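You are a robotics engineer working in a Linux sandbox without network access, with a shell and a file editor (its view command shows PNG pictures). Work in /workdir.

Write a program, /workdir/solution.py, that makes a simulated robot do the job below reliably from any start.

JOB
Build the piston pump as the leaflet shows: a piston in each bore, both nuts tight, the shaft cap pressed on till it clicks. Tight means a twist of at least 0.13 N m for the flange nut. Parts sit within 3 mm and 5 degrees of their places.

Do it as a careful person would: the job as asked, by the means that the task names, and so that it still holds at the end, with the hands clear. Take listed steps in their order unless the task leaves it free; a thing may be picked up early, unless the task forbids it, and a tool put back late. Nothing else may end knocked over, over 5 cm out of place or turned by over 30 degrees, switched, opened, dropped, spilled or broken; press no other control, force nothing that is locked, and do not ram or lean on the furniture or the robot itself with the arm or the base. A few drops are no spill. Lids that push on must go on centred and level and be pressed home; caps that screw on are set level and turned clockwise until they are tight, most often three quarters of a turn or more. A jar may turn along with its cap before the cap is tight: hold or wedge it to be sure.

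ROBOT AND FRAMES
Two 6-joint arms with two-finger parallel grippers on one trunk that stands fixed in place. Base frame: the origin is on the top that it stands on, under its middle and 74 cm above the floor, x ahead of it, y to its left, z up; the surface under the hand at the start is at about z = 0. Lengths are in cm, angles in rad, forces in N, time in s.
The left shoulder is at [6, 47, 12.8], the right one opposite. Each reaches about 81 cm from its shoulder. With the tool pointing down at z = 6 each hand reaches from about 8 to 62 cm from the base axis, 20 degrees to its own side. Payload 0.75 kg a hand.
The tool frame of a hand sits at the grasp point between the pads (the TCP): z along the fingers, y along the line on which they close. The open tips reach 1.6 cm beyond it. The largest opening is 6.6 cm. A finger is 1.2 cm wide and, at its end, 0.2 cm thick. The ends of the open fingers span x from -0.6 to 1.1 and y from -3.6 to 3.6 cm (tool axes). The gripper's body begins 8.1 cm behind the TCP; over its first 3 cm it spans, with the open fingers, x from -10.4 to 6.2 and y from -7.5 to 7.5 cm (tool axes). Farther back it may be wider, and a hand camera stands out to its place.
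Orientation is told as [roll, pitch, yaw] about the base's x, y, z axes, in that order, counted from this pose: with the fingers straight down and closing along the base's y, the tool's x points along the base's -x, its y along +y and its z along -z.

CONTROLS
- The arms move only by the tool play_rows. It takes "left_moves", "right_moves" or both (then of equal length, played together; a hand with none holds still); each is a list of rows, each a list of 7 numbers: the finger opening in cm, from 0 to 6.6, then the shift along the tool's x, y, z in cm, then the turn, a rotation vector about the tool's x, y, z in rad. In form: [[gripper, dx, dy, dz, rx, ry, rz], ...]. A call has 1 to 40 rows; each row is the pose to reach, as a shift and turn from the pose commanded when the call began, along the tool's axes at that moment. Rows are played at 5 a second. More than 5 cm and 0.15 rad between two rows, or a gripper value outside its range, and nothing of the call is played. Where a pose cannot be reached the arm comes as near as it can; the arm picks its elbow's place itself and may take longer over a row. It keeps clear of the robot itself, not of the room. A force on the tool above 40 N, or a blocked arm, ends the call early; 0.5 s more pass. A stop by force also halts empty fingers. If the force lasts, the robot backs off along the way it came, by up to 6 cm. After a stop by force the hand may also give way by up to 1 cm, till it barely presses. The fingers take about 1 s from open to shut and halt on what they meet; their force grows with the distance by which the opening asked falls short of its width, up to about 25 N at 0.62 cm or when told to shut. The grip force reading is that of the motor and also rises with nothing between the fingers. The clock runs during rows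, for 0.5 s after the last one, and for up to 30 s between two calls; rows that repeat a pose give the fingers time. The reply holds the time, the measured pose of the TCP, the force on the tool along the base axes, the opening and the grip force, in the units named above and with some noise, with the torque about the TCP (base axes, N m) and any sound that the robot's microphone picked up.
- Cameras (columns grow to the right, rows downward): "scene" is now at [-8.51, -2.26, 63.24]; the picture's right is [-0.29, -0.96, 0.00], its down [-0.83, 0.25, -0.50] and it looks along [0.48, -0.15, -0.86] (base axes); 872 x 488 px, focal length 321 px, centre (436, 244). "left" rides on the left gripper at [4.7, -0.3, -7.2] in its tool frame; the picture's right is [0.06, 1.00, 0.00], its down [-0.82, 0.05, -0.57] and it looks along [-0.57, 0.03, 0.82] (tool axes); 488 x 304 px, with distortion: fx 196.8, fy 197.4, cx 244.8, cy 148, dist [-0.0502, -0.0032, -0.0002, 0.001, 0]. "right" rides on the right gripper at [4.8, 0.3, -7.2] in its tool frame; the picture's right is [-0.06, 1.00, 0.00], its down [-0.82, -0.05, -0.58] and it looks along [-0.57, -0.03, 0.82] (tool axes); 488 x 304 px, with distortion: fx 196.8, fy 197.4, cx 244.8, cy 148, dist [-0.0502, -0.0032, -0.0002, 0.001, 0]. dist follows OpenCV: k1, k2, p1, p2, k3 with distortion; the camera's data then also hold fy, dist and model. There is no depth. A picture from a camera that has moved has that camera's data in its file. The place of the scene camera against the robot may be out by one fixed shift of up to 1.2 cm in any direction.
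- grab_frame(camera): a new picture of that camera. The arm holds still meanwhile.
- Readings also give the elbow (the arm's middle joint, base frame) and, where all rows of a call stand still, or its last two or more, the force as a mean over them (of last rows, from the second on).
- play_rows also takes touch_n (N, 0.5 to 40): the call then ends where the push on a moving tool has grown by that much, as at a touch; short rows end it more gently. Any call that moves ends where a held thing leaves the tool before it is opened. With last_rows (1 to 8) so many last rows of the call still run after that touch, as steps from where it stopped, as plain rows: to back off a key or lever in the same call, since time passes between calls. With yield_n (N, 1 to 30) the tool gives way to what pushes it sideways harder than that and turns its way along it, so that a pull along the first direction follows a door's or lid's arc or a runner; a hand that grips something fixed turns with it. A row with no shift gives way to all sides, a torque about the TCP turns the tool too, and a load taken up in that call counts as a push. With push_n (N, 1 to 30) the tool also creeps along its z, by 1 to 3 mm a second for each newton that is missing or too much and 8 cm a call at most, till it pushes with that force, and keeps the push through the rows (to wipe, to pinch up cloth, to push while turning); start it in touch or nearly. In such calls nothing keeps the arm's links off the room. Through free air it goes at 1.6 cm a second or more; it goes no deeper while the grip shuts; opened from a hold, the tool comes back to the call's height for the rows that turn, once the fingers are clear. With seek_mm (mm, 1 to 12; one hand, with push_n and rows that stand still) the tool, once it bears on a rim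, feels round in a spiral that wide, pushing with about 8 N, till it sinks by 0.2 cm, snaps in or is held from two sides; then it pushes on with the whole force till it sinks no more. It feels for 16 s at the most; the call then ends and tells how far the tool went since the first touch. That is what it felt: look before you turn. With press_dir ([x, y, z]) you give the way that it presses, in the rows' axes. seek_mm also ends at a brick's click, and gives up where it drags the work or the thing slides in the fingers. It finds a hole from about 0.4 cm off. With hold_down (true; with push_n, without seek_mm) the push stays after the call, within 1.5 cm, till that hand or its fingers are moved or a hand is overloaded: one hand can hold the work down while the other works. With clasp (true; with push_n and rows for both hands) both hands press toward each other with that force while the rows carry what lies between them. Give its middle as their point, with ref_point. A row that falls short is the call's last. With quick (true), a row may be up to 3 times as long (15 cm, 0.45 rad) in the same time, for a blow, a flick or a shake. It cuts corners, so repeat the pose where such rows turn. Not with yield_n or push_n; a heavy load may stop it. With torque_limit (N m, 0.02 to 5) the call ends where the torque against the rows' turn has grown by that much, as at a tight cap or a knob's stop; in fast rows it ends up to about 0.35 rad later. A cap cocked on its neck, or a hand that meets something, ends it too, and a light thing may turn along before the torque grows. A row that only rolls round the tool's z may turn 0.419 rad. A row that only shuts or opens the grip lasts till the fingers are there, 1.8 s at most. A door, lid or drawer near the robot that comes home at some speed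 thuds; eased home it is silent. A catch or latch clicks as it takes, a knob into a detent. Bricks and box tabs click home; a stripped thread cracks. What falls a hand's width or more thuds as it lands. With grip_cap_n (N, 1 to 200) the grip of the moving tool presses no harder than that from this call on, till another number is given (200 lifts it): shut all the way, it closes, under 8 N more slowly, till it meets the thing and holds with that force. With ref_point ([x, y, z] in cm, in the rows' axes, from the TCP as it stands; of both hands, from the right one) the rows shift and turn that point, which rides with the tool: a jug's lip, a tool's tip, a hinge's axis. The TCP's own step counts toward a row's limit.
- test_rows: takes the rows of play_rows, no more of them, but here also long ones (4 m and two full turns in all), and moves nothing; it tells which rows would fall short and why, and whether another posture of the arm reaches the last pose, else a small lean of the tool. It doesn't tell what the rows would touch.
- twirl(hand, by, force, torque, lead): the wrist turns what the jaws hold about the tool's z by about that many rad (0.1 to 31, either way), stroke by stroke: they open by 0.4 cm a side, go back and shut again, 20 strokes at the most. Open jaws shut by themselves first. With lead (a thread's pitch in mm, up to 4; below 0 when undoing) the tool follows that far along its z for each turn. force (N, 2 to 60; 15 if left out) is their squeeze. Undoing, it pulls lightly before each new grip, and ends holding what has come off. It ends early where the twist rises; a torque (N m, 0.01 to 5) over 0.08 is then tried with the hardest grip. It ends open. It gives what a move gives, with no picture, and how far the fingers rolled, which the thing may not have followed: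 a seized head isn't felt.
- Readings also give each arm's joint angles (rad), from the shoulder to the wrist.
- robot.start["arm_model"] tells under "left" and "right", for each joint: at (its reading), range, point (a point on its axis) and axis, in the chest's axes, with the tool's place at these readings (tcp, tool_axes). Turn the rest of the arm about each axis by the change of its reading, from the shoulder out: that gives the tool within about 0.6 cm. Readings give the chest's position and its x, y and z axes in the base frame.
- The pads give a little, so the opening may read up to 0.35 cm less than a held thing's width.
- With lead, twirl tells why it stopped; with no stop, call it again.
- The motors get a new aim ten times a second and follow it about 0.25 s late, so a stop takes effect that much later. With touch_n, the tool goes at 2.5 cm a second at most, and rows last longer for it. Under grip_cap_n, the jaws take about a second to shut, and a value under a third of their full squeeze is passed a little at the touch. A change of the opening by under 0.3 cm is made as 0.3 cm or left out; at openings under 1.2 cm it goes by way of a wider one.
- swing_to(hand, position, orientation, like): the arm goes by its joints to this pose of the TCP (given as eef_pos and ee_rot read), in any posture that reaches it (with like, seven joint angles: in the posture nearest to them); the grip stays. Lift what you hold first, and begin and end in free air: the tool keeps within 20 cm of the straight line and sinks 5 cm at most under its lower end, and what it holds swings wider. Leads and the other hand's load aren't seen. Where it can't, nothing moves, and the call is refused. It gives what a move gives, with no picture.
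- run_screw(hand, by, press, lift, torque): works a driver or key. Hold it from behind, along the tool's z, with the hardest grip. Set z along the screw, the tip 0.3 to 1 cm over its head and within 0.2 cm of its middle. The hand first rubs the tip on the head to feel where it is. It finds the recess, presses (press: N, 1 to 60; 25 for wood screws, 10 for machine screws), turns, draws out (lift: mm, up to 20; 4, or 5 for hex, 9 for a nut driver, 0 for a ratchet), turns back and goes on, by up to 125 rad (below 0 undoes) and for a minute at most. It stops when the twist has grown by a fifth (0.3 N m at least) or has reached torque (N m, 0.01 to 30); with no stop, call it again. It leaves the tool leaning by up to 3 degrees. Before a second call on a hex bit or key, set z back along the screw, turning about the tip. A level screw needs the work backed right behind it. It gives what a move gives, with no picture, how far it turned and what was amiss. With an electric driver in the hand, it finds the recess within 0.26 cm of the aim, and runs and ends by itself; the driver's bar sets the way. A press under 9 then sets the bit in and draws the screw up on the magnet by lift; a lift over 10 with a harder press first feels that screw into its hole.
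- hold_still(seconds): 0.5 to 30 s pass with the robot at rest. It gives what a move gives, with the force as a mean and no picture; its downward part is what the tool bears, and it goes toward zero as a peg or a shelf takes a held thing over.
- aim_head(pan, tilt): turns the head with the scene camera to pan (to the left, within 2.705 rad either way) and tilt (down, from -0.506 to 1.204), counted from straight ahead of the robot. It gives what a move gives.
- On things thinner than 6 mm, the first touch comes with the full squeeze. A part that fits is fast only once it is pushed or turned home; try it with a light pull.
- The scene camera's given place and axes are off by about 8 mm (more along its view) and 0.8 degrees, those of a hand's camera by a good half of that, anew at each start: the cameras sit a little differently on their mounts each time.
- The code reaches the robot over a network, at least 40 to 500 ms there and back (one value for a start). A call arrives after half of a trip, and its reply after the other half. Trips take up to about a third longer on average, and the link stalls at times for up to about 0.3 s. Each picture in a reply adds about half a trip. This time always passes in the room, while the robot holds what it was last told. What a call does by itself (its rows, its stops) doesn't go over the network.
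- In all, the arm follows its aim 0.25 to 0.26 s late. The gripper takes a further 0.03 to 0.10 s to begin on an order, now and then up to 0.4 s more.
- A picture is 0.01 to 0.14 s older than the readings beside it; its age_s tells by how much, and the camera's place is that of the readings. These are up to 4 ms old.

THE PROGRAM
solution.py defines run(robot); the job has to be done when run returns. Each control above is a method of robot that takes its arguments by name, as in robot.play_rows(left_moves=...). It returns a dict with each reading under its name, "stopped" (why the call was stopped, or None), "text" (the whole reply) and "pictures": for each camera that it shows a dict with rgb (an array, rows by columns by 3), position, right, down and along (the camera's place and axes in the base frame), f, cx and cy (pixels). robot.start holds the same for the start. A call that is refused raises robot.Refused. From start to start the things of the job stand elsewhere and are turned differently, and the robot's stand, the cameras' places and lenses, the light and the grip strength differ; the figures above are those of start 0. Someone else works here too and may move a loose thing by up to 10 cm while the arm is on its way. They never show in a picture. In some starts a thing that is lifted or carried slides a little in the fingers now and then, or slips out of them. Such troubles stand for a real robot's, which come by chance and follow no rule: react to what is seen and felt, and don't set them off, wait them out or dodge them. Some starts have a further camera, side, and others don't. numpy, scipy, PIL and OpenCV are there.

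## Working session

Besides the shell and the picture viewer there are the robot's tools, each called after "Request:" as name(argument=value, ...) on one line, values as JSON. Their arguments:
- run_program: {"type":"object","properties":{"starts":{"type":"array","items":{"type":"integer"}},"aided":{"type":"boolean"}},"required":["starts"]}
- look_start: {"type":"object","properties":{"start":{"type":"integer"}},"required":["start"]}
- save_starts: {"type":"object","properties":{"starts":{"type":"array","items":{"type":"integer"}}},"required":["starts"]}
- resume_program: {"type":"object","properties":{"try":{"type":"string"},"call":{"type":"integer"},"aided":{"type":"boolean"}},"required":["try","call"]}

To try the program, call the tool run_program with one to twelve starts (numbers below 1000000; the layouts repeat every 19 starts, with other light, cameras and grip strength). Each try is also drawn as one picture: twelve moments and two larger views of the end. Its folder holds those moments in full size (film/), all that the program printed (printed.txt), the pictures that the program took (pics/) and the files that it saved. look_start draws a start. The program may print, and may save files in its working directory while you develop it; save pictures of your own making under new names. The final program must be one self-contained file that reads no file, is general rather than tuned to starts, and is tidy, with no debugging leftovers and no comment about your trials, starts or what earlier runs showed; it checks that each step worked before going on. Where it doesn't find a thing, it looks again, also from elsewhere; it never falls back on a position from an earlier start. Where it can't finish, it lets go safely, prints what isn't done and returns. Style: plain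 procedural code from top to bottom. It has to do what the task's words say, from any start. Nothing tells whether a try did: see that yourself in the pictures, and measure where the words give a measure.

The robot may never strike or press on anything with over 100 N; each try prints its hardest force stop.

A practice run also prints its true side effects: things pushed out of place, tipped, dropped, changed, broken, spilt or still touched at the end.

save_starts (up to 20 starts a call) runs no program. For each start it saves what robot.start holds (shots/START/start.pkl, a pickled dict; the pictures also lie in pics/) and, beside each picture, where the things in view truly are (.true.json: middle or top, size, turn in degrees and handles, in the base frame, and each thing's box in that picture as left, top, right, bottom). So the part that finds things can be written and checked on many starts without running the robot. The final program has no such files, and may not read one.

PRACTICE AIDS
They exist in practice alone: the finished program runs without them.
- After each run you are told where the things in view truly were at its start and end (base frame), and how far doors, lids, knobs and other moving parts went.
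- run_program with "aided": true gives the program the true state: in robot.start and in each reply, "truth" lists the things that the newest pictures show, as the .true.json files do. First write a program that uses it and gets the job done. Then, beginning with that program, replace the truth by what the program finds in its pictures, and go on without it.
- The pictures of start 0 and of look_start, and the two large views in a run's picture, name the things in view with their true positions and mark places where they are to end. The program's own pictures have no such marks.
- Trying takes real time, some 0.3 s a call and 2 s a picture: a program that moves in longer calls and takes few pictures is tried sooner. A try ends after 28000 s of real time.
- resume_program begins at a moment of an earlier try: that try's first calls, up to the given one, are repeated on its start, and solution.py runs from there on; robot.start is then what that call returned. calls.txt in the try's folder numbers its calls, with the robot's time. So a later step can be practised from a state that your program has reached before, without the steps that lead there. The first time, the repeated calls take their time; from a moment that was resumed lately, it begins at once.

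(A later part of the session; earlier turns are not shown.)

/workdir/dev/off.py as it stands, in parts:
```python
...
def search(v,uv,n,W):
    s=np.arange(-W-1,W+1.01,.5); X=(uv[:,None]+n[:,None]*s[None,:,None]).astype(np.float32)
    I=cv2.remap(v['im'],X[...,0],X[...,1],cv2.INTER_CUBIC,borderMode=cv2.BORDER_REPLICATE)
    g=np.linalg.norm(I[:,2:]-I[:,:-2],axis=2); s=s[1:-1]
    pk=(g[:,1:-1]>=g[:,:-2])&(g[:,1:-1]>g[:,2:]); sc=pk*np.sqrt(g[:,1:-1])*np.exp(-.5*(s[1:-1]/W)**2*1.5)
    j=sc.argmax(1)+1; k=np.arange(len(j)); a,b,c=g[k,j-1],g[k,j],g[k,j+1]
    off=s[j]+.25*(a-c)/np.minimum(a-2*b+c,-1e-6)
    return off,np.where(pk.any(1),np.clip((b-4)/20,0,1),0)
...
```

View /tmp/v97.png

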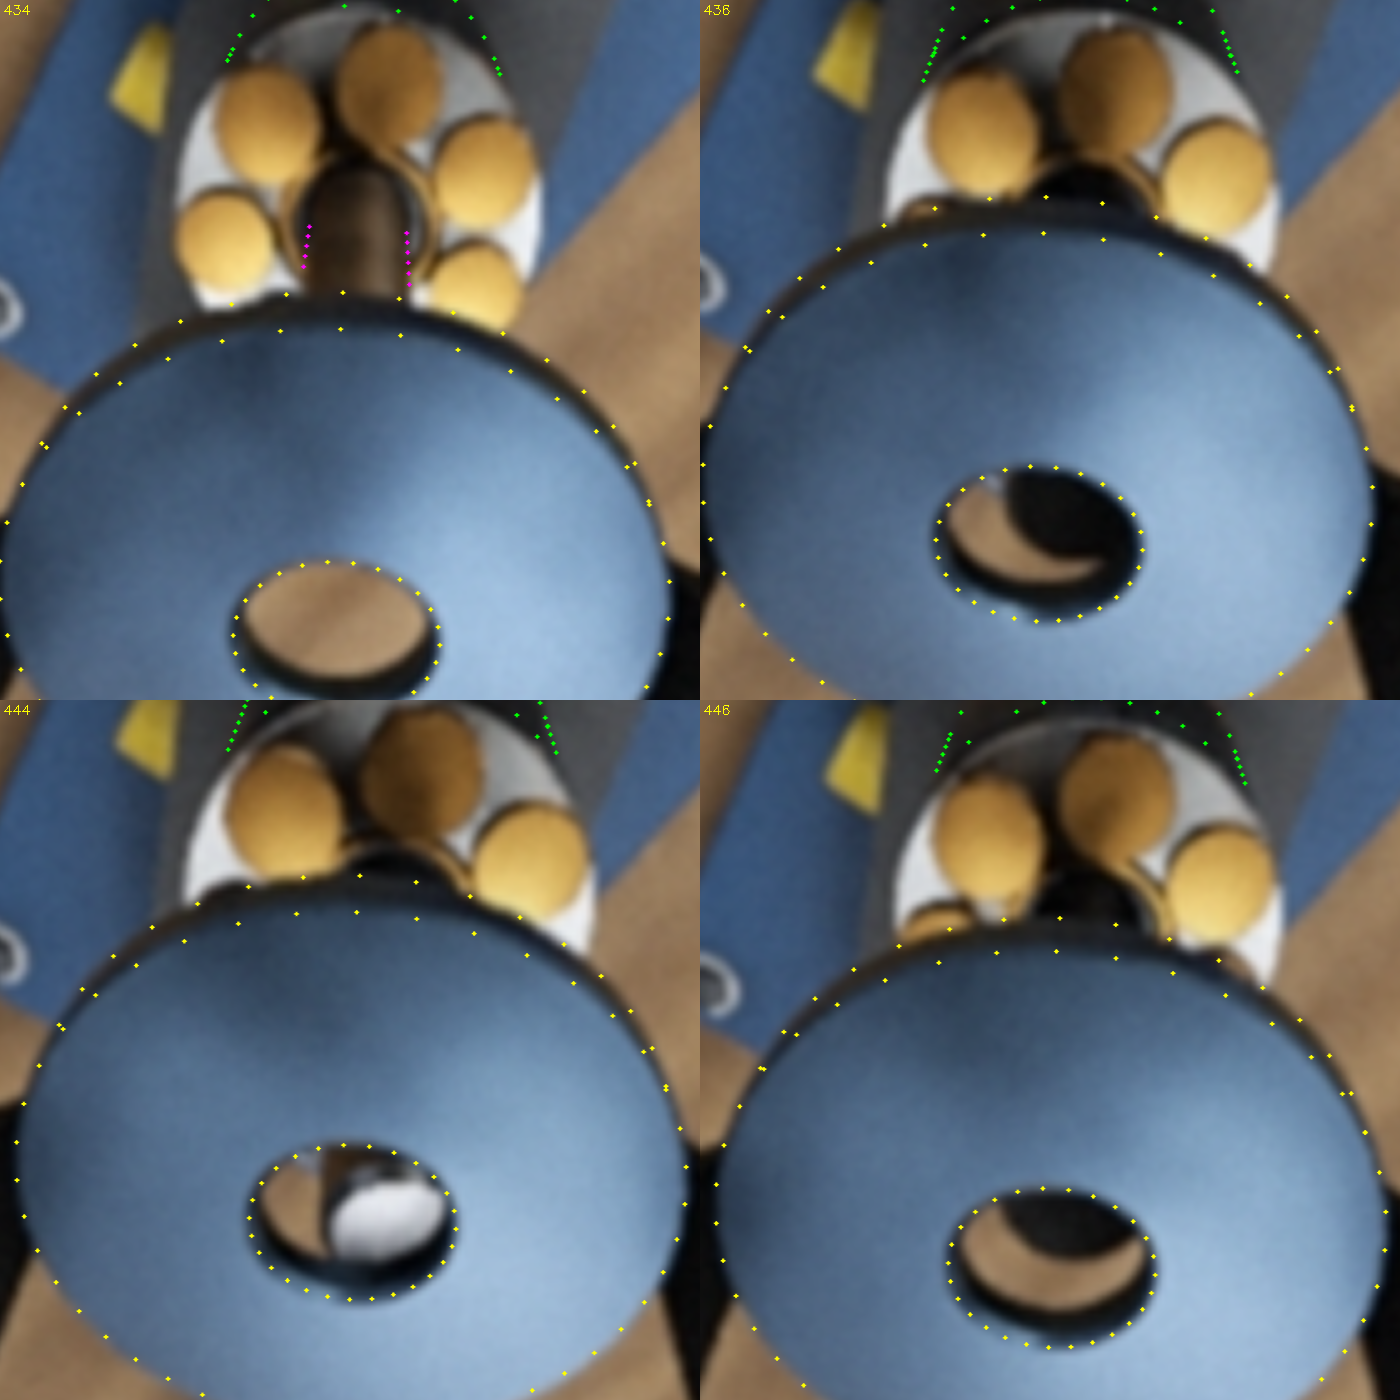

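```bash
cd /workdir/dev && cat src/c_vision.py; cat > /tmp/sh.py <<'E'
import glob,re,sys
for f in sorted(glob.glob('/workdir/runs/0[67]*_start*/trace.txt')):
    t=open(f).read()
    m=re.search(r'STEP 11 thrust plate(.*?)(STEP 12|\Z)',t,re.S)
    if not m: continue
    s=m[1]
    fits=re.findall(r'fit shaft (\S+) \[(.*?)\]',s)
    tries=len(re.findall(r'slide \d+',s))
    print(f.split('/')[3],'slides',tries,'mish',s.count('MISHAP'),' | '.join(a+' '+' '.join(b.split()[3:5]) for a,b in fits[:5]))
E
python3 /tmp/sh.py
```

```text
# ---------------------------------------------------------------- fitting edge models to pictures

BORDER = np.array([26, 16])
RANDOM = np.random.default_rng(0)


def has_toppled(name):
    return not BODIES[name]['parent'] and is_lying(BODIES[name]['pose'])


def shape_of(name):
    if kind_of(name) in SLIM and has_toppled(name):
        return SLIM[kind_of(name)]
    if kind_of(name) in SHAPES:
        return SHAPES[kind_of(name)]
    return fingers(ARMS[BODIES[name]['parent']]['width']) if name.endswith('fingers') else []


def solids_of(names, origin):
    """The faces of these bodies' solids, in the frame whose pose is given."""
    found = [np.zeros((0, FACES, 4))]
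    for name in names:
        faces = np.array(pieces_of(shape_of(name), 'solid')).reshape(-1, FACES, 4)
        pose = inv(origin) @ pose_of(name)
        normals = faces[..., :3] @ pose[:3, :3].T
        found.append(np.dstack([normals, faces[..., 3] + normals @ pose[:3, 3]]))
    return np.concatenate(found)


def hidden(points, eye, solids, skip, grow):
    """Which points the solids hide from the eye. Each line of sight starts a little way off its point."""
    sight = eye - points
    start = points + skip * sight / norm(sight, axis=1, keepdims=True)
    normals = solids[..., :3].reshape(-1, 3).T.astype(np.float32)
    outside = start.astype(np.float32) @ normals - (solids[..., 3].ravel() + grow).astype(np.float32)
    rate = sight.astype(np.float32) @ normals
    crossing = (-outside / np.where(np.abs(rate) < 1e-6, 1e-6, rate)).reshape(len(points), -1, FACES)
    entering = (rate <= -1e-6).reshape(crossing.shape)
    return (np.where(entering, crossing, 0).max(2, initial=0) < np.where(entering, 1, crossing).min(2, initial=1)).any(1)


def edges_of(name, eye):
    """A body's edges as points with tangents, its outlines as seen from the eye included (all in its own frame)."""
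    shape, lying = shape_of(name), has_toppled(name)
    edges = pieces_of(shape, 'edge')
    for x, y, radius, bottom, top in pieces_of(shape, 'wall'):
        facing = np.arctan2(eye[1] - y, eye[0] - x)
        spread = np.arccos(radius / max(radius, np.hypot(eye[0] - x, eye[1] - y)))
        for angle in (facing + spread, facing - spread) if spread > 0.3 and (lying or top - bottom > 0.8) else ():
            foot = np.add((x, y), polar(radius, angle))
            edges += pieces_of(line((*foot, bottom), (*foot, top), 0.12 if lying else 0.4), 'edge')
    return np.vstack(edges)


def children(name):
    return [other for other, body in BODIES.items() if body['parent'] == name]


def project(view, points):
    return points[..., :2] / np.maximum(points[..., 2:], 1.0) * view['focal'] + view['centre']


def sample(image, pixels, how=cv2.INTER_LINEAR):
    return cv2.remap(image, pixels.astype(np.float32), None, how, borderMode=cv2.BORDER_CONSTANT)


def visible_edges(view, name):
    """The edges of a body, and for a rack those of its parts, that the picture should show; and their share of all."""
    origin = pose_of(name)
    camera = inv(origin) @ pose_of(view['camera'])
    group = [name] + (children(name) if name in RACKS else [])
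    edges = []
    for member in group:
        pose = inv(origin) @ pose_of(member)
        edges.append(carried(pose, edges_of(member, (inv(pose) @ camera)[:3, 3])))
    edges = np.vstack(edges)
    if not name.endswith('fingers'):
        edges = edges[~hidden(edges[:, :3], camera[:3, 3], solids_of(group, origin), 0.08, -0.01)]
    total = len(edges)
    points = moved(inv(camera), edges[:, :3])
    edges = edges[(points[:, 2] > 2) & (sample(view['valid'], project(view, points)[None])[0] > 0.99)]
    others = solids_of([other for other in BODIES if other not in group], origin)
    if len(edges):
        edges = edges[~hidden(edges[:, :3], camera[:3, 3], others, 0.35, 0.1)]
    return edges, len(edges) / max(total, 1)


def linearised(view, edges, pose):
    """The edges' pixels and unit normals, and how the pixels move with the body's pose."""
    points = moved(pose, edges[:, :3])
    scale = view['focal'][:, None] / points[:, 2, None, None]
    by_point = scale * np.concatenate([np.tile(np.eye(2), (len(points), 1, 1)), -points[:, :2, None] / points[:, 2:, None]], 2)
    by_shift = by_point @ pose[:3, :3]
    along = (by_shift @ edges[:, 3:, None])[..., 0]
    normals = np.c_[-along[:, 1], along[:, 0]] / (norm(along, axis=1, keepdims=True) + 1e-9)
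    return project(view, points), normals, np.concatenate([by_shift, np.cross(edges[:, None, :3], by_shift)], 2)


def doubled(normals):
    return np.stack([normals[..., 0] ** 2 - normals[..., 1] ** 2, 2 * normals[..., 0] * normals[..., 1]], -1)


def edge_field(view, blur):
    if blur not in view['fields']:
        view['fields'][blur] = cv2.GaussianBlur(view['fields'][0], (0, 0), blur)
    return view['fields'][blur]


def likely_poses(view, edges, pose, cov):
    """Samples poses from the prior and narrows them down to those whose edges fall on edges of the picture."""
    edges = edges[::1 + len(edges) // 220]
    _, normals, motion = linearised(view, edges, pose)
    stiffness = np.einsum('nki,nkj->ij', motion, motion) / len(edges)
    reach = np.sqrt(np.trace(stiffness @ cov))
    if reach < 0.8:
        return [pose]
    prior, weights = inv(cov), doubled(normals)
    trials = RANDOM.standard_normal((int(np.clip(reach * 150, 300, 2000)), 6)) @ np.linalg.cholesky(cov).T * 1.3
    blurs = [blur for blur in (4, 2.5, 1.5, 0.8) if blur < max(0.9, reach / 2.5)] + [0.8]
    for blur in blurs:
        points = edges[:, :3] + trials[:, None, :3] + np.cross(trials[:, None, 3:], edges[:, :3])
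        scores = (sample(edge_field(view, blur), project(view, moved(pose, points))) * weights).mean((1, 2))
        scores -= 0.0008 * np.einsum('ki,ij,kj->k', trials, prior, trials)
        best = []
        for trial in trials[np.argsort(-scores)[:200]]:
            gaps = np.array(best).reshape(-1, 6) - trial
            if len(best) < 16 and np.all(np.einsum('ki,ij,kj->k', gaps, stiffness, gaps) > (0.6 + blur / 2) ** 2):
                best.append(trial)
        step = np.linalg.cholesky(inv(3 * prior + 4 * stiffness / blur ** 2))
        trials = np.vstack([best, np.repeat(best, 30, 0) + RANDOM.standard_normal((len(best) * 30, 6)) @ step.T])
    return [pose] + [pose @ frame(trial[:3], trial[3:]) for trial in best[:4]]


def nearest_edges(view, pixels, normals, window):
    """How far along its normal each point finds an edge of the picture, and how clear that edge is."""
    steps = np.arange(-window - 1, window + 1.01, 0.5)
    strip = sample(view['image'], pixels[:, None] + normals[:, None] * steps[:, None], cv2.INTER_CUBIC)
    slope, steps = norm(strip[:, 2:] - strip[:, :-2], axis=2), steps[2:-2]
    before, middle, after = slope[:, :-2], slope[:, 1:-1], slope[:, 2:]
    merit = (middle >= before) * (middle > after) * np.sqrt(middle) * np.exp(-0.75 * (steps / window) ** 2)
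    pick = np.arange(len(pixels)), merit.argmax(1)
    bend = np.minimum(before[pick] - 2 * middle[pick] + after[pick], -1e-6)
    offsets = steps[pick[1]] + np.clip(0.25 * (before[pick] - after[pick]) / bend, -0.25, 0.25)
    agreement = (sample(view['fields'][0], (pixels + normals * offsets[:, None])[None])[0] * doubled(normals)).sum(1)
    return offsets, (merit[pick] > 0) * np.clip(1.6 * agreement - 0.1, 0, 1)


def refined(view, edges, pose, prior_pose, cov):
    """Pulls a pose onto the picture's edges. Gives its merit, the share of edges found, the pose and its covariance."""
    prior = inv(cov)
    worth = min(1, 50 / len(edges)) / 0.3 ** 2
    for window in (3, 2.5, 2, 2, 1.5):
        pixels, normals, motion = linearised(view, edges, pose)
        offsets, clarity = nearest_edges(view, pixels, normals, window)
        slopes = np.einsum('nk,nki->ni', normals, motion)
        away, step = twist(inv(prior_pose) @ pose), np.zeros(6)
        for _ in range(3):
            weights = worth * clarity / (1 + ((offsets - slopes @ step) / (0.35 * window)) ** 2)
            known = prior + slopes.T @ (slopes * weights[:, None])
            step = np.linalg.solve(known, slopes.T @ (weights * offsets) - prior @ away)
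        pose = pose @ frame(step[:3], step[3:])
    support = np.mean(clarity * np.exp(-((offsets - slopes @ step) / 0.9) ** 2))
    return support - 0.002 * (away + step) @ prior @ (away + step), support, pose, inv(known)


def best_fit(view, name, search=None):
    """Fits one body. The search for it spans the filter's doubt, or at most the given one."""
    edges, share = visible_edges(view, name)
    if len(edges) < 12:
        return {'merit': 0.0, 'support': 0.0, 'share': 0.0}
    pose, _, cov = relative(name, view['camera'])
    span = cov if search is None else inv(inv(cov) + np.diag(np.array(search) ** -2.0))
    fits = [refined(view, edges, guess, pose, cov) for guess in likely_poses(view, edges, pose, span)]
    return dict(zip(('merit', 'support', 'pose', 'cov'), max(fits, key=lambda found: found[0])), share=share, count=len(edges))


def fit(view, name, least=0.45, search=None):
    """Fits one body and, if enough of its edges are there, takes the result into the filter."""
    found = best_fit(view, name, search)
    if found['merit'] >= least:
        take_in(name, view['camera'], found['pose'], found['cov'])
    return found['merit'] >= least


def evidence(view):
    """How far a picture bears out the whole scene: edges that are there count for it, and missing ones against it."""
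    total = 0
    for name, body in BODIES.items():
        known = kind_of(name) in SHAPES and name != 'leaflet' and body['parent'] not in RACKS
        edges = visible_edges(view, name)[0] if known else []
        if len(edges):
            pixels, normals, _ = linearised(view, edges, inv(pose_of(view['camera'])) @ pose_of(name))
            offsets, clarity = nearest_edges(view, pixels, normals, 1.5)
            total += np.sum(clarity * np.exp(-(offsets / 0.9) ** 2) - 0.3)
    return total


def evidence_with(view, name, found):
    """The evidence with a body at a fitted pose. A body gains nothing here by borrowing the edges of another."""
    body = BODIES[name]
    pose, body['pose'] = body['pose'], inv(pose_of(body['parent'])) @ pose_of(view['camera']) @ found['pose']
    total, body['pose'] = evidence(view), pose
    return total


def track(view, name, *shifts):
    """Fits a body that may have shifted in one of these ways. It has, if that explains the picture clearly better."""
    found, cov = best_fit(view, name), STATE['cov']
    kept = cov
    for shift in shifts:
        STATE['cov'] = cov.copy()
        loosen(name, shift)
        shifted = best_fit(view, name)
        if shifted['merit'] > max(found['merit'] + 0.07, 0.45):
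            margin = 0.08 * found['count'] * (found['merit'] >= 0.4)
            if evidence_with(view, name, shifted) > evidence_with(view, name, found) + margin:
                found, kept = shifted, STATE['cov']
    STATE['cov'] = kept
    if found['merit'] >= 0.4:
        take_in(name, view['camera'], found['pose'], found['cov'])
    return found['merit'] >= 0.4


def view_of(hand, picture):
    """Undistorts a hand camera's picture and works out its edge directions."""
    axes = Rotation.from_matrix(np.transpose([picture['right'], picture['down'], picture['along']])).as_rotvec()
    ARMS[hand]['q'] = joints_for(hand, frame(picture['position'] - ARMS[hand]['camera shift'], axes) @ inv(MOUNTS[hand]))
    lens = np.array([[picture['f'], 0, picture['cx']], [0, picture.get('fy', picture['f']), picture['cy']], [0, 0, 1]])
    pinhole = lens.copy()
    pinhole[:2, 2] += BORDER
    rgb = np.asarray(picture['rgb'], np.float32)
    size = tuple((rgb.shape[1::-1] + 2 * BORDER).tolist())
    source = cv2.initUndistortRectifyMap(lens, np.array(picture.get('dist', np.zeros(5))), None, pinhole, size, cv2.CV_32FC2)[0]
    valid = cv2.erode(sample(np.ones(rgb.shape[:2], np.float32), source), np.ones((7, 7)))
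    image = cv2.GaussianBlur(cv2.remap(rgb, source, None, cv2.INTER_CUBIC, borderMode=cv2.BORDER_REPLICATE), (0, 0), 0.55)
    evened = 255 * (np.maximum(cv2.GaussianBlur(image, (0, 0), 0.5) + 12, 0) / 255) ** 0.7
    across, down = cv2.Sobel(evened, -1, 1, 0) / 8, cv2.Sobel(evened, -1, 0, 1) / 8
    field = np.dstack([(across ** 2 - down ** 2).sum(2), (2 * across * down).sum(2)])
    field *= (valid / ((across ** 2 + down ** 2).sum(2) + 6.0 ** 2))[..., None]
    return {'hand': hand, 'camera': hand + ' camera', 'q': ARMS[hand]['q'], 'image': image, 'valid': valid,
            'fields': {0: field}, 'focal': np.diag(pinhole)[:2], 'centre': pinhole[:2, 2]}


def look(hand):
    return view_of(hand, STATE['robot'].grab_frame(camera=hand)['pictures'][hand])


060_start20 slides 3 mish 0 
060_start24 slides 3 mish 0 
060_start27 slides 3 mish 0 
060_start37 slides 3 mish 0 
061_start38 slides 3 mish 0 
061_start40 slides 3 mish 0 
061_start41 slides 3 mish 0 
061_start42 slides 3 mish 0 
061_start44 slides 3 mish 0 
061_start45 slides 3 mish 0 
061_start47 slides 3 mish 0 
061_start48 slides 6 mish 0 
061_start49 slides 3 mish 0 
061_start50 slides 7 mish 0 
061_start51 slides 3 mish 0 
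061_start52 slides 4 mish 0 
066_start39 slides 3 mish 0 
066_start43 slides 3 mish 0 
066_start53 slides 3 mish 0 
066_start54 slides 3 mish 0 
066_start55 slides 5 mish 0 
066_start56 slides 3 mish 0 
066_start57 slides 3 mish 0 
066_start61 slides 4 mish 0 
066_start63 slides 6 mish 1 
066_start68 slides 3 mish 0 
066_start71 slides 10 mish 1 
067_start78 slides 3 mish 0 
067_start79 slides 3 mish 0 
067_start82 slides 3 mish 0 
067_start83 slides 3 mish 0 
067_start84 slides 3 mish 0 
067_start85 slides 3 mish 0 
067_start88 slides 3 mish 0 
067_start89 slides 3 mish 0 
067_start90 slides 3 mish 0 
067_start94 slides 3 mish 0 
072_start100 slides 3 mish 0 
072_start101 slides 3 mish 0 
072_start106 slides 3 mish 0 
072_start110 slides 3 mish 0 
072_start111 slides 3 mish 0 
072_start112 slides 3 mish 0 
072_start113 slides 3 mish 0 
072_start95 slides 3 mish 0 
072_start96 slides 3 mish 0 
072_start99 slides 3 mish 0 
074_start102 slides 3 mish 0 
074_start103 slides 3 mish 0 
074_start107 slides 3 mish 0 
074_start108 slides 3 mish 0 
074_start109 slides 3 mish 0 
074_start76 slides 3 mish 0 
074_start87 slides 4 mish 0 
074_start91 slides 3 mish 0 
074_start92 slides 3 mish 0 
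074_start97 slides 78 mish 12 
074_start98 slides 15 mish 1 
```

```bash
cd /workdir/dev && sed -n 95,244p src/a_geometry.py
```

```text
    count = int(np.clip(max(radius, 1.3) * (end - start) / 0.3, 6, 44))
    angle = start + (end - start) * (np.arange(count) + 0.5) / count
    cos, sin = np.cos(angle), np.sin(angle)
    return [('edge', np.c_[x + radius * cos, y + radius * sin, z + 0 * cos, -sin, cos, 0 * cos])]


def line(first, last, spacing=0.6):
    first, span = np.array(first, float), np.subtract(last, first)
    count = int(np.clip(norm(span) / spacing, 3, 28))
    share = (np.arange(count)[:, None] + 0.5) / count
    return [('edge', np.c_[first + share * span, np.tile(span / norm(span), (count, 1))])]


def outline(corners, z):
    return [piece for k in range(len(corners)) for piece in line((*corners[k - 1], z), (*corners[k], z))]


def solid(faces):
    faces = np.array(faces, float)
    return [('solid', np.resize(faces / norm(faces[:, :3], axis=1, keepdims=True), (FACES, 4)))]


def prism(angles, reaches, bottom, top, x=0.0, y=0.0):
    cos, sin = np.cos(angles), np.sin(angles)
    return solid([*np.c_[cos, sin, 0 * cos, reaches + x * cos + y * sin], (0, 0, 1, top), (0, 0, -1, -bottom)])


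def cuboid(length, width, bottom, top, x=0.0, y=0.0):
    return prism(np.arange(4) * TURN / 4, np.array([length, width, length, width]) / 2, bottom, top, x, y)


def block(length, width, bottom, top, x=0.0, y=0.0):
    corners = [(x + a * length / 2, y + b * width / 2) for a, b in ((-1, -1), (1, -1), (1, 1), (-1, 1))]
    return outline(corners, top) + cuboid(length, width, bottom, top, x, y)


def rod(radius, bottom, top, x=0.0, y=0.0):
    return [('wall', (x, y, radius, bottom, top))] + prism(np.arange(20) * TURN / 20, radius * 0.99, bottom, top, x, y)


def disc(radius, bottom, top, x=0.0, y=0.0):
    return rod(radius, bottom, top, x, y) + ring(radius, top, x, y) + ring(radius, bottom, x, y)


def washer(inner, outer, height):
    """A disc that can be seen through: its solid is made of eight wedges."""
    flanks = np.array([np.pi, -0.26, 0, 0.26, TURN * 5 / 16, -TURN * 5 / 16])
    wedges = [prism(k * TURN / 8 + flanks, np.array([-inner, *[0.99 * outer] * 3, 0, 0]), 0, height) for k in range(8)]
    return sum(wedges, [piece for piece in disc(outer, 0, height) if piece[0] != 'solid']) + ring(inner, height)


def seven_holes(radius, z):
    return [piece for k in range(7) for piece in ring(radius, z, *polar(BORE_CIRCLE, k * TURN / 7))]


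def kidney(first, last, z):
    return (ring(BORE_CIRCLE - 0.265, z, start=first, end=last) + ring(BORE_CIRCLE + 0.265, z, start=first, end=last)
            + ring(0.265, z, *polar(BORE_CIRCLE, first), first - np.pi, first)
            + ring(0.265, z, *polar(BORE_CIRCLE, last), last, last + np.pi))


def flange(bottom, top):
    bend = np.arccos((4.0 - 1.6) / STUD)
    pieces = []
    for z in (bottom, top):
        for side, base in ((1, 0.0), (-1, np.pi)):
            pieces += ring(1.6, z, side * STUD, 0, base - bend, base + bend)
            pieces += ring(4.0, z, 0, 0, base + bend, base + np.pi - bend)
            for flank in (base + bend, base - bend):
                x, y = polar(1.6, flank)
                pieces += line((*polar(4.0, flank), z), (side * STUD + x, y, z))
    half = np.array([-bend, -0.8, -0.4, 0, 0.4, 0.8, bend, 1.45, 1.69])
    angles = np.r_[half, half + np.pi]
    return pieces + prism(angles, np.maximum(4.0, STUD * np.abs(np.cos(angles)) + 1.6) - 0.03, bottom, top)


def fingers(opening):
    pieces = []
    for side in (1, -1):
        y = opening / 2
        pieces += line((0.915, side * (y + 0.299), 1.4), (1.505, side * (y + 1.616), -1.6), 0.22)
        pieces += line((0.0, side * (y - 0.009), 1.628), (0.75, side * (y + 0.007), 1.66), 0.15)
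        pieces += line((-0.195, side * (y + 0.019), 1.4), (-2.318, side * (y + 0.605), -4.4), 0.22)
        pieces += solid([(0, 0, 1, 1.6), (0, 0, -1, 7.0), (1, 0, 0.197, 1.17), (-1, 0, 0.366, 0.69),
                         (0, -side, -0.101, -y - 0.18), (0, side, 0.439, y + 0.89)])
        pieces += cuboid(2.6, 2.5, -7.0, -2.6, 1.3, side * (y + 1.7))
    return pieces


STUD = 6.8
BORE_CIRCLE = 2.1
PISTON_SOCKETS = [(-6, -2), (-2, -2), (2, -2), (6, -2), (-4, 2), (0, 2), (4, 2)]
HEXAGON = [polar(0.98, (k + 0.5) * TURN / 6) for k in range(6)]
SHAPES = {
    'base': block(22, 12, 0, 1.2) + flange(1.2, 4.0) + rod(0.79, 4.0, 5.5) + ring(0.66, 5.6)
    + [piece for x in (-1, 1) for piece in rod(0.49, 4.0, 6.9, x * STUD) + ring(0.41, 7.0, x * STUD)
       + cuboid(1.5, 2.0, 1.2, 2.8, x * 2.1, -4.2) + ring(0.75, 1.3, x * 10, 5) + ring(0.75, 1.3, x * 10, -5)],
    'plate rack': block(25, 8, 0, 1.2) + [piece for x in (-8.5, 0, 8.5) for piece in rod(1.3, 1.2, 2.4, x)[1:]],
    'piston rack': block(17, 8.4, 0, 1.2) + [piece for at in PISTON_SOCKETS for piece in block(2.4, 2.4, 1.2, 3, *at)],
    'shaft rack': block(16, 9, 0, 1.2) + block(3.2, 3.2, 1.2, 4, 5.5, 2.2),
    'valve plate': disc(2.88, 0, 0.6) + ring(0.91, 0.6) + kidney(0.35, np.pi - 0.35, 0.6) + kidney(0.35 - np.pi, -0.35, 0.6),
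    'barrel': disc(2.88, 0, 3.97) + rod(1.0, 4, 5) + ring(1.0, 5) + ring(0.87, 5) + seven_holes(0.6, 3.97),
    'collar': disc(1.49, 0, 0.9) + rod(1.25, 0.9, 1.4) + ring(1.25, 1.4) + ring(1.09, 1.4),
    'retainer': washer(1.325, 2.88, 0.4) + seven_holes(0.61, 0.4),
    'piston': disc(0.79, 4.27, 4.7) + rod(0.52, 3.5, 4.27) + ring(0.48, 3.45) + disc(0.545, 0.03, 3.04),
    'shaft': rod(0.79, 0.1, 10.7) + ring(0.72, 10.78) + ring(0.75, 0.05),
    'thrust plate': disc(2.88, 0, 0.6) + ring(0.91, 0.6),
    'bearing': disc(1.74, 0, 1.1) + ring(0.87, 1.1) + ring(1.12, 1.1) + ring(1.43, 1.1),
    'housing': flange(0, 1.2) + disc(3.58, 1.2, 7.8) + disc(2.39, 7.8, 9.8) + ring(0.95, 9.8)
    + ring(0.54, 1.2, STUD) + ring(0.54, 1.2, -STUD),
    'nut': rod(1.09, 0, 0.2) + ring(1.09, 0.2) + ring(0.5, 1.4) + prism(np.arange(6) * TURN / 6, 0.84, 0, 1.4)
    + outline(HEXAGON, 1.4) + [piece for corner in HEXAGON for piece in line((*corner, 0.3), (*corner, 1.3))],
    'cap': disc(1.09, 0, 1.9),
    'leaflet': [piece for x in (-21, 21) for piece in line((x, 0, 0), (x, 15.3, 26.4), 1.5)]
    + line((-21, 0, 0.1), (21, 0, 0.1), 1.5) + line((-21, 15.3, 26.4), (21, 15.3, 26.4), 1.5)
    + solid([(1, 0, 0, 21), (-1, 0, 0, 21), (0, 0, -1, 0), (0, 0, 1, 26.5), (0, -26.4, 15.3, 0), (0, 26.5, 3.7, 511)]),
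}
# The flanks of lying steel mirror the table, so that it looks slimmer than it is.
SLIM = {'piston': rod(0.33, 0.03, 3.1) + ring(0.33, 0.03) + rod(0.5, 3.5, 4.27) + rod(0.76, 4.27, 4.7) + ring(0.76, 4.7),
        'shaft': disc(0.47, 0.1, 10.7)}
RACKS = {
    'plate rack': {'valve plate': (-8.5, 0, 2.4), 'retainer': (0, 0, 2.4), 'thrust plate': (8.5, 0, 2.4)},
    'piston rack': {f'piston {k + 1}': (*at, 1.2) for k, at in enumerate(PISTON_SOCKETS)},
    'shaft rack': {'collar': (-5.5, 2.2, 1.2), 'bearing': (0, 2.0, 1.2), 'shaft': (5.5, 2.2, 1.2),
                   'nut 1': (-5.5, -2.6, 1.2), 'nut 2': (-0.5, -2.6, 1.2), 'cap': (4.5, -2.8, 1.2)},
}
# A part's width between the pads, the height at which they pinch it, how far the fingertips reach past that, the
# opening to come with, its own height, and how many turned poses of it look the same.
Part = namedtuple('Part', 'width pinch depth opening height symmetry')
ROUND = 42
PARTS = {'valve plate': Part(5.76, 0.35, 0.25, 6.6, 0.6, 2), 'barrel': Part(5.76, 3.1, 0.9, 6.6, 5.0, 7),
         'collar': Part(2.98, 0.6, 0.35, 4.0, 1.4, ROUND), 'retainer': Part(5.76, 0.2, 0.4, 6.6, 0.4, 7),
         'piston': Part(1.38, 4.48, 1.25, 3.0, 4.7, ROUND), 'shaft': Part(1.58, 7.4, 1.1, 2.8, 10.8, ROUND),
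         'thrust plate': Part(5.76, 0.3, 0.4, 6.6, 0.6, ROUND), 'bearing': Part(3.48, 0.65, 0.4, 4.5, 1.1, ROUND),
         'housing': Part(4.78, 9.0, 0.8, 6.2, 9.8, 2), 'nut': Part(1.68, 0.9, 0.5, 2.8, 1.4, 6),
         'cap': Part(2.18, 1.3, 0.7, 3.2, 1.9, ROUND)}


def kind_of(name):
    return name.rstrip(' 1234567')


def part_of(name):
    return PARTS[kind_of(name)]


def pieces_of(shape, kind):
    return [data for sort, data in shape if sort == kind]
```

```bash
cd /workdir/dev && sed -i "s/r'fit shaft (\\\\S+) \\\\\[(.\*?)\\\\\]'/r'fit shaft +(\\\\S+) +\\\\[(.*?)\\\\]'/" /tmp/sh.py && grep -n "fit shaft" /tmp/sh.py && python3 /tmp/sh.py | cut -c1-170
```

```text
7:    fits=re.findall(r'fit shaft +(\S+) +\[(.*?)\]',s)
060_start20 slides 3 mish 0 0.47/0.67 -0.01 0.
060_start24 slides 3 mish 0 0.49/0.67 -0.01 -0.01
060_start27 slides 3 mish 0 0.55/0.67 -0.02 -0.01
060_start37 slides 3 mish 0 0.58/0.67 0. 0.01
061_start38 slides 3 mish 0 0.86/0.16 0.01 -0.02 | 0.53/0.63 0. 0.01
061_start40 slides 3 mish 0 0.68/0.69 0.03 0.01
061_start41 slides 3 mish 0 0.60/0.32 0.01 -0.02 | 0.40/0.19 0. 0. | 0.68/0.62 0.02 0.01
061_start42 slides 3 mish 0 0.59/0.67 -0.02 0.03
061_start44 slides 3 mish 0 0.79/0.23 0.01 0.02 | 0.55/0.62 -0. 0.01
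061_start45 slides 3 mish 0 0.69/0.35 -0. -0.04 | 0.53/0.23 0. 0. | 0.63/0.62 0.01 0.
061_start47 slides 3 mish 0 0.57/0.30 0. -0.01 | 0.50/0.19 0.01 0. | 0.56/0.62 0.03 0.
061_start48 slides 6 mish 0 0.58/0.67 -0.01 0.01
061_start49 slides 3 mish 0 0.50/0.35 0. -0.01 | 0.40/0.24 0.02 -0. | 0.60/0.61 0.03 -0.
061_start50 slides 7 mish 0 0.61/0.32 0.01 -0.01 | 0.63/0.20 -0. -0. | 0.61/0.20 -0. 0. | 0.49/0.19 -0. 0.01 | 0.62/0.20 -0. -0.
061_start51 slides 3 mish 0 0.73/0.30 0.01 -0. | 0.80/0.20 0. 0. | 0.66/0.62 -0.02 0.01
061_start52 slides 4 mish 0 0.51/0.30 0.05 0. | 0.59/0.19 0.01 0. | 0.63/0.19 -0. 0. | 0.59/0.62 0.01 -0.01
066_start39 slides 3 mish 0 0.60/0.67 0.02 -0.
066_start43 slides 3 mish 0 0.65/0.70 0.01 0.
066_start53 slides 3 mish 0 0.67/0.32 0.02 -0.01 | 0.62/0.22 -0. 0. | 0.60/0.62 -0.02 0.
066_start54 slides 3 mish 0 0.59/0.33 0.03 0.01 | 0.65/0.20 0. -0. | 0.62/0.62 0.01 0.01
066_start55 slides 5 mish 0 0.71/0.33 -0.03 -0.01 | 0.60/0.26 0. -0. | 0.47/0.24 0. 0. | 0.59/0.21 0.01 0.01 | 0.57/0.62 0.03 -0.02
066_start56 slides 3 mish 0 0.59/0.70 0. 0.
066_start57 slides 3 mish 0 0.67/0.15 0.01 -0.02 | 0.48/0.65 0.01 -0.
066_start61 slides 4 mish 0 0.50/0.67 0.03 -0.
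066_start63 slides 6 mish 1 0.78/0.28 -0.03 -0.01 | 0.62/0.17 0.01 0. | 0.73/0.29 0.02 0.01 | 0.53/0.65 0. 0.02
066_start68 slides 3 mish 0 0.59/0.32 -0.01 -0. | 0.79/0.20 0. -0. | 0.51/0.62 -0.01 0.
066_start71 slides 10 mish 1 0.63/0.30 -0.03 -0.06 | 0.54/0.21 0. -0. | 0.52/0.23 -0. 0. | 0.53/0.24 -0.01 0. | 0.52/0.28 0. 0.01
067_start78 slides 3 mish 0 0.64/0.67 0.03 0.01
067_start79 slides 3 mish 0 0.55/0.27 0.01 -0.02 | 0.51/0.20 0. -0. | 0.67/0.62 0.02 -0.
067_start82 slides 3 mish 0 0.90/0.20 0. 0.02 | 0.52/0.65 0.02 -0.
067_start83 slides 3 mish 0 0.66/0.37 0.01 -0.01 | 0.58/0.24 -0. 0. | 0.68/0.62 0.02 -0.
067_start84 slides 3 mish 0 0.55/0.67 0.01 -0.01
067_start85 slides 3 mish 0 0.58/0.30 0.01 0.01 | 0.36/0.19 0.01 0. | 0.72/0.63 0.02 0.
067_start88 slides 3 mish 0 0.70/0.34 0.02 0.01 | 0.57/0.25 0. -0. | 0.59/0.62 0.01 -0.
067_start89 slides 3 mish 0 0.54/0.28 0.01 0. | 0.38/0.17 -0. 0. | 0.53/0.63 -0.03 -0.
067_start90 slides 3 mish 0 0.57/0.32 0.01 -0.01 | 0.62/0.24 0. 0. | 0.65/0.62 0.01 -0.
067_start94 slides 3 mish 0 0.54/0.67 -0.01 -0.02
072_start100 slides 3 mish 0 0.49/0.70 0.01 0.02
072_start101 slides 3 mish 0 0.78/0.23 -0.03 -0.02 | 0.69/0.17 -0. -0. | 0.56/0.62 -0.01 0.02
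072_start106 slides 3 mish 0 0.68/0.32 0.03 0.01 | 0.57/0.22 0. 0. | 0.69/0.62 0.01 0.01
072_start110 slides 3 mish 0 0.67/0.39 0.02 0.01 | 0.64/0.21 0. -0. | 0.62/0.62 0.02 -0.
072_start111 slides 3 mish 0 0.61/0.30 -0. -0. | 0.52/0.17 -0. -0. | 0.58/0.62 0.03 0.
072_start112 slides 3 mish 0 0.58/0.32 0. -0. | 0.47/0.19 -0. -0. | 0.59/0.62 0.02 -0.01
072_start113 slides 3 mish 0 0.64/0.67 -0.03 0.01
072_start95 slides 3 mish 0 0.61/0.67 0.03 0.01
072_start96 slides 3 mish 0 0.58/0.70 0.01 -0.01
072_start99 slides 3 mish 0 0.47/0.67 -0.03 0.02
074_start102 slides 3 mish 0 0.73/0.33 0.01 -0. | 0.55/0.24 0. -0. | 0.53/0.62 0.01 -0.01
074_start103 slides 3 mish 0 0.56/0.70 0.04 0.01
074_start107 slides 3 mish 0 0.58/0.30 0.01 0. | 0.57/0.22 0. -0. | 0.60/0.62 0.01 0.
074_start108 slides 3 mish 0 0.57/0.31 0. 0. | 0.61/0.20 0. -0. | 0.65/0.62 0.03 0.
074_start109 slides 3 mish 0 0.58/0.28 0.02 0.01 | 0.59/0.19 -0. -0. | 0.68/0.62 0.02 0.
074_start76 slides 3 mish 0 0.53/0.67 0. -0.03
074_start87 slides 4 mish 0 0.66/0.35 0.01 0.01 | 0.46/0.22 0. 0. | 0.53/0.22 -0. -0. | 0.67/0.61 0.01 0.01
074_start91 slides 3 mish 0 0.58/0.34 0. -0. | 0.59/0.21 0. 0. | 0.49/0.62 -0.01 -0.
074_start92 slides 3 mish 0 0.63/0.32 -0. -0. | 0.52/0.19 -0. 0. | 0.60/0.62 0.01 -0.
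074_start97 slides 78 mish 12 0.75/0.15 -0.03 -0.06 | 0.77/0.17 0.07 0.04 | 0.86/0.19 -0.06 0.02 | 0.52/0.68 -0.02 0.02
074_start98 slides 15 mish 1 0.66/0.35 -0. 0.01 | 0.61/0.22 0. 0. | 0.60/0.22 0. -0. | 0.63/0.20 -0. 0. | 0.66/0.20 0. 0.01
```

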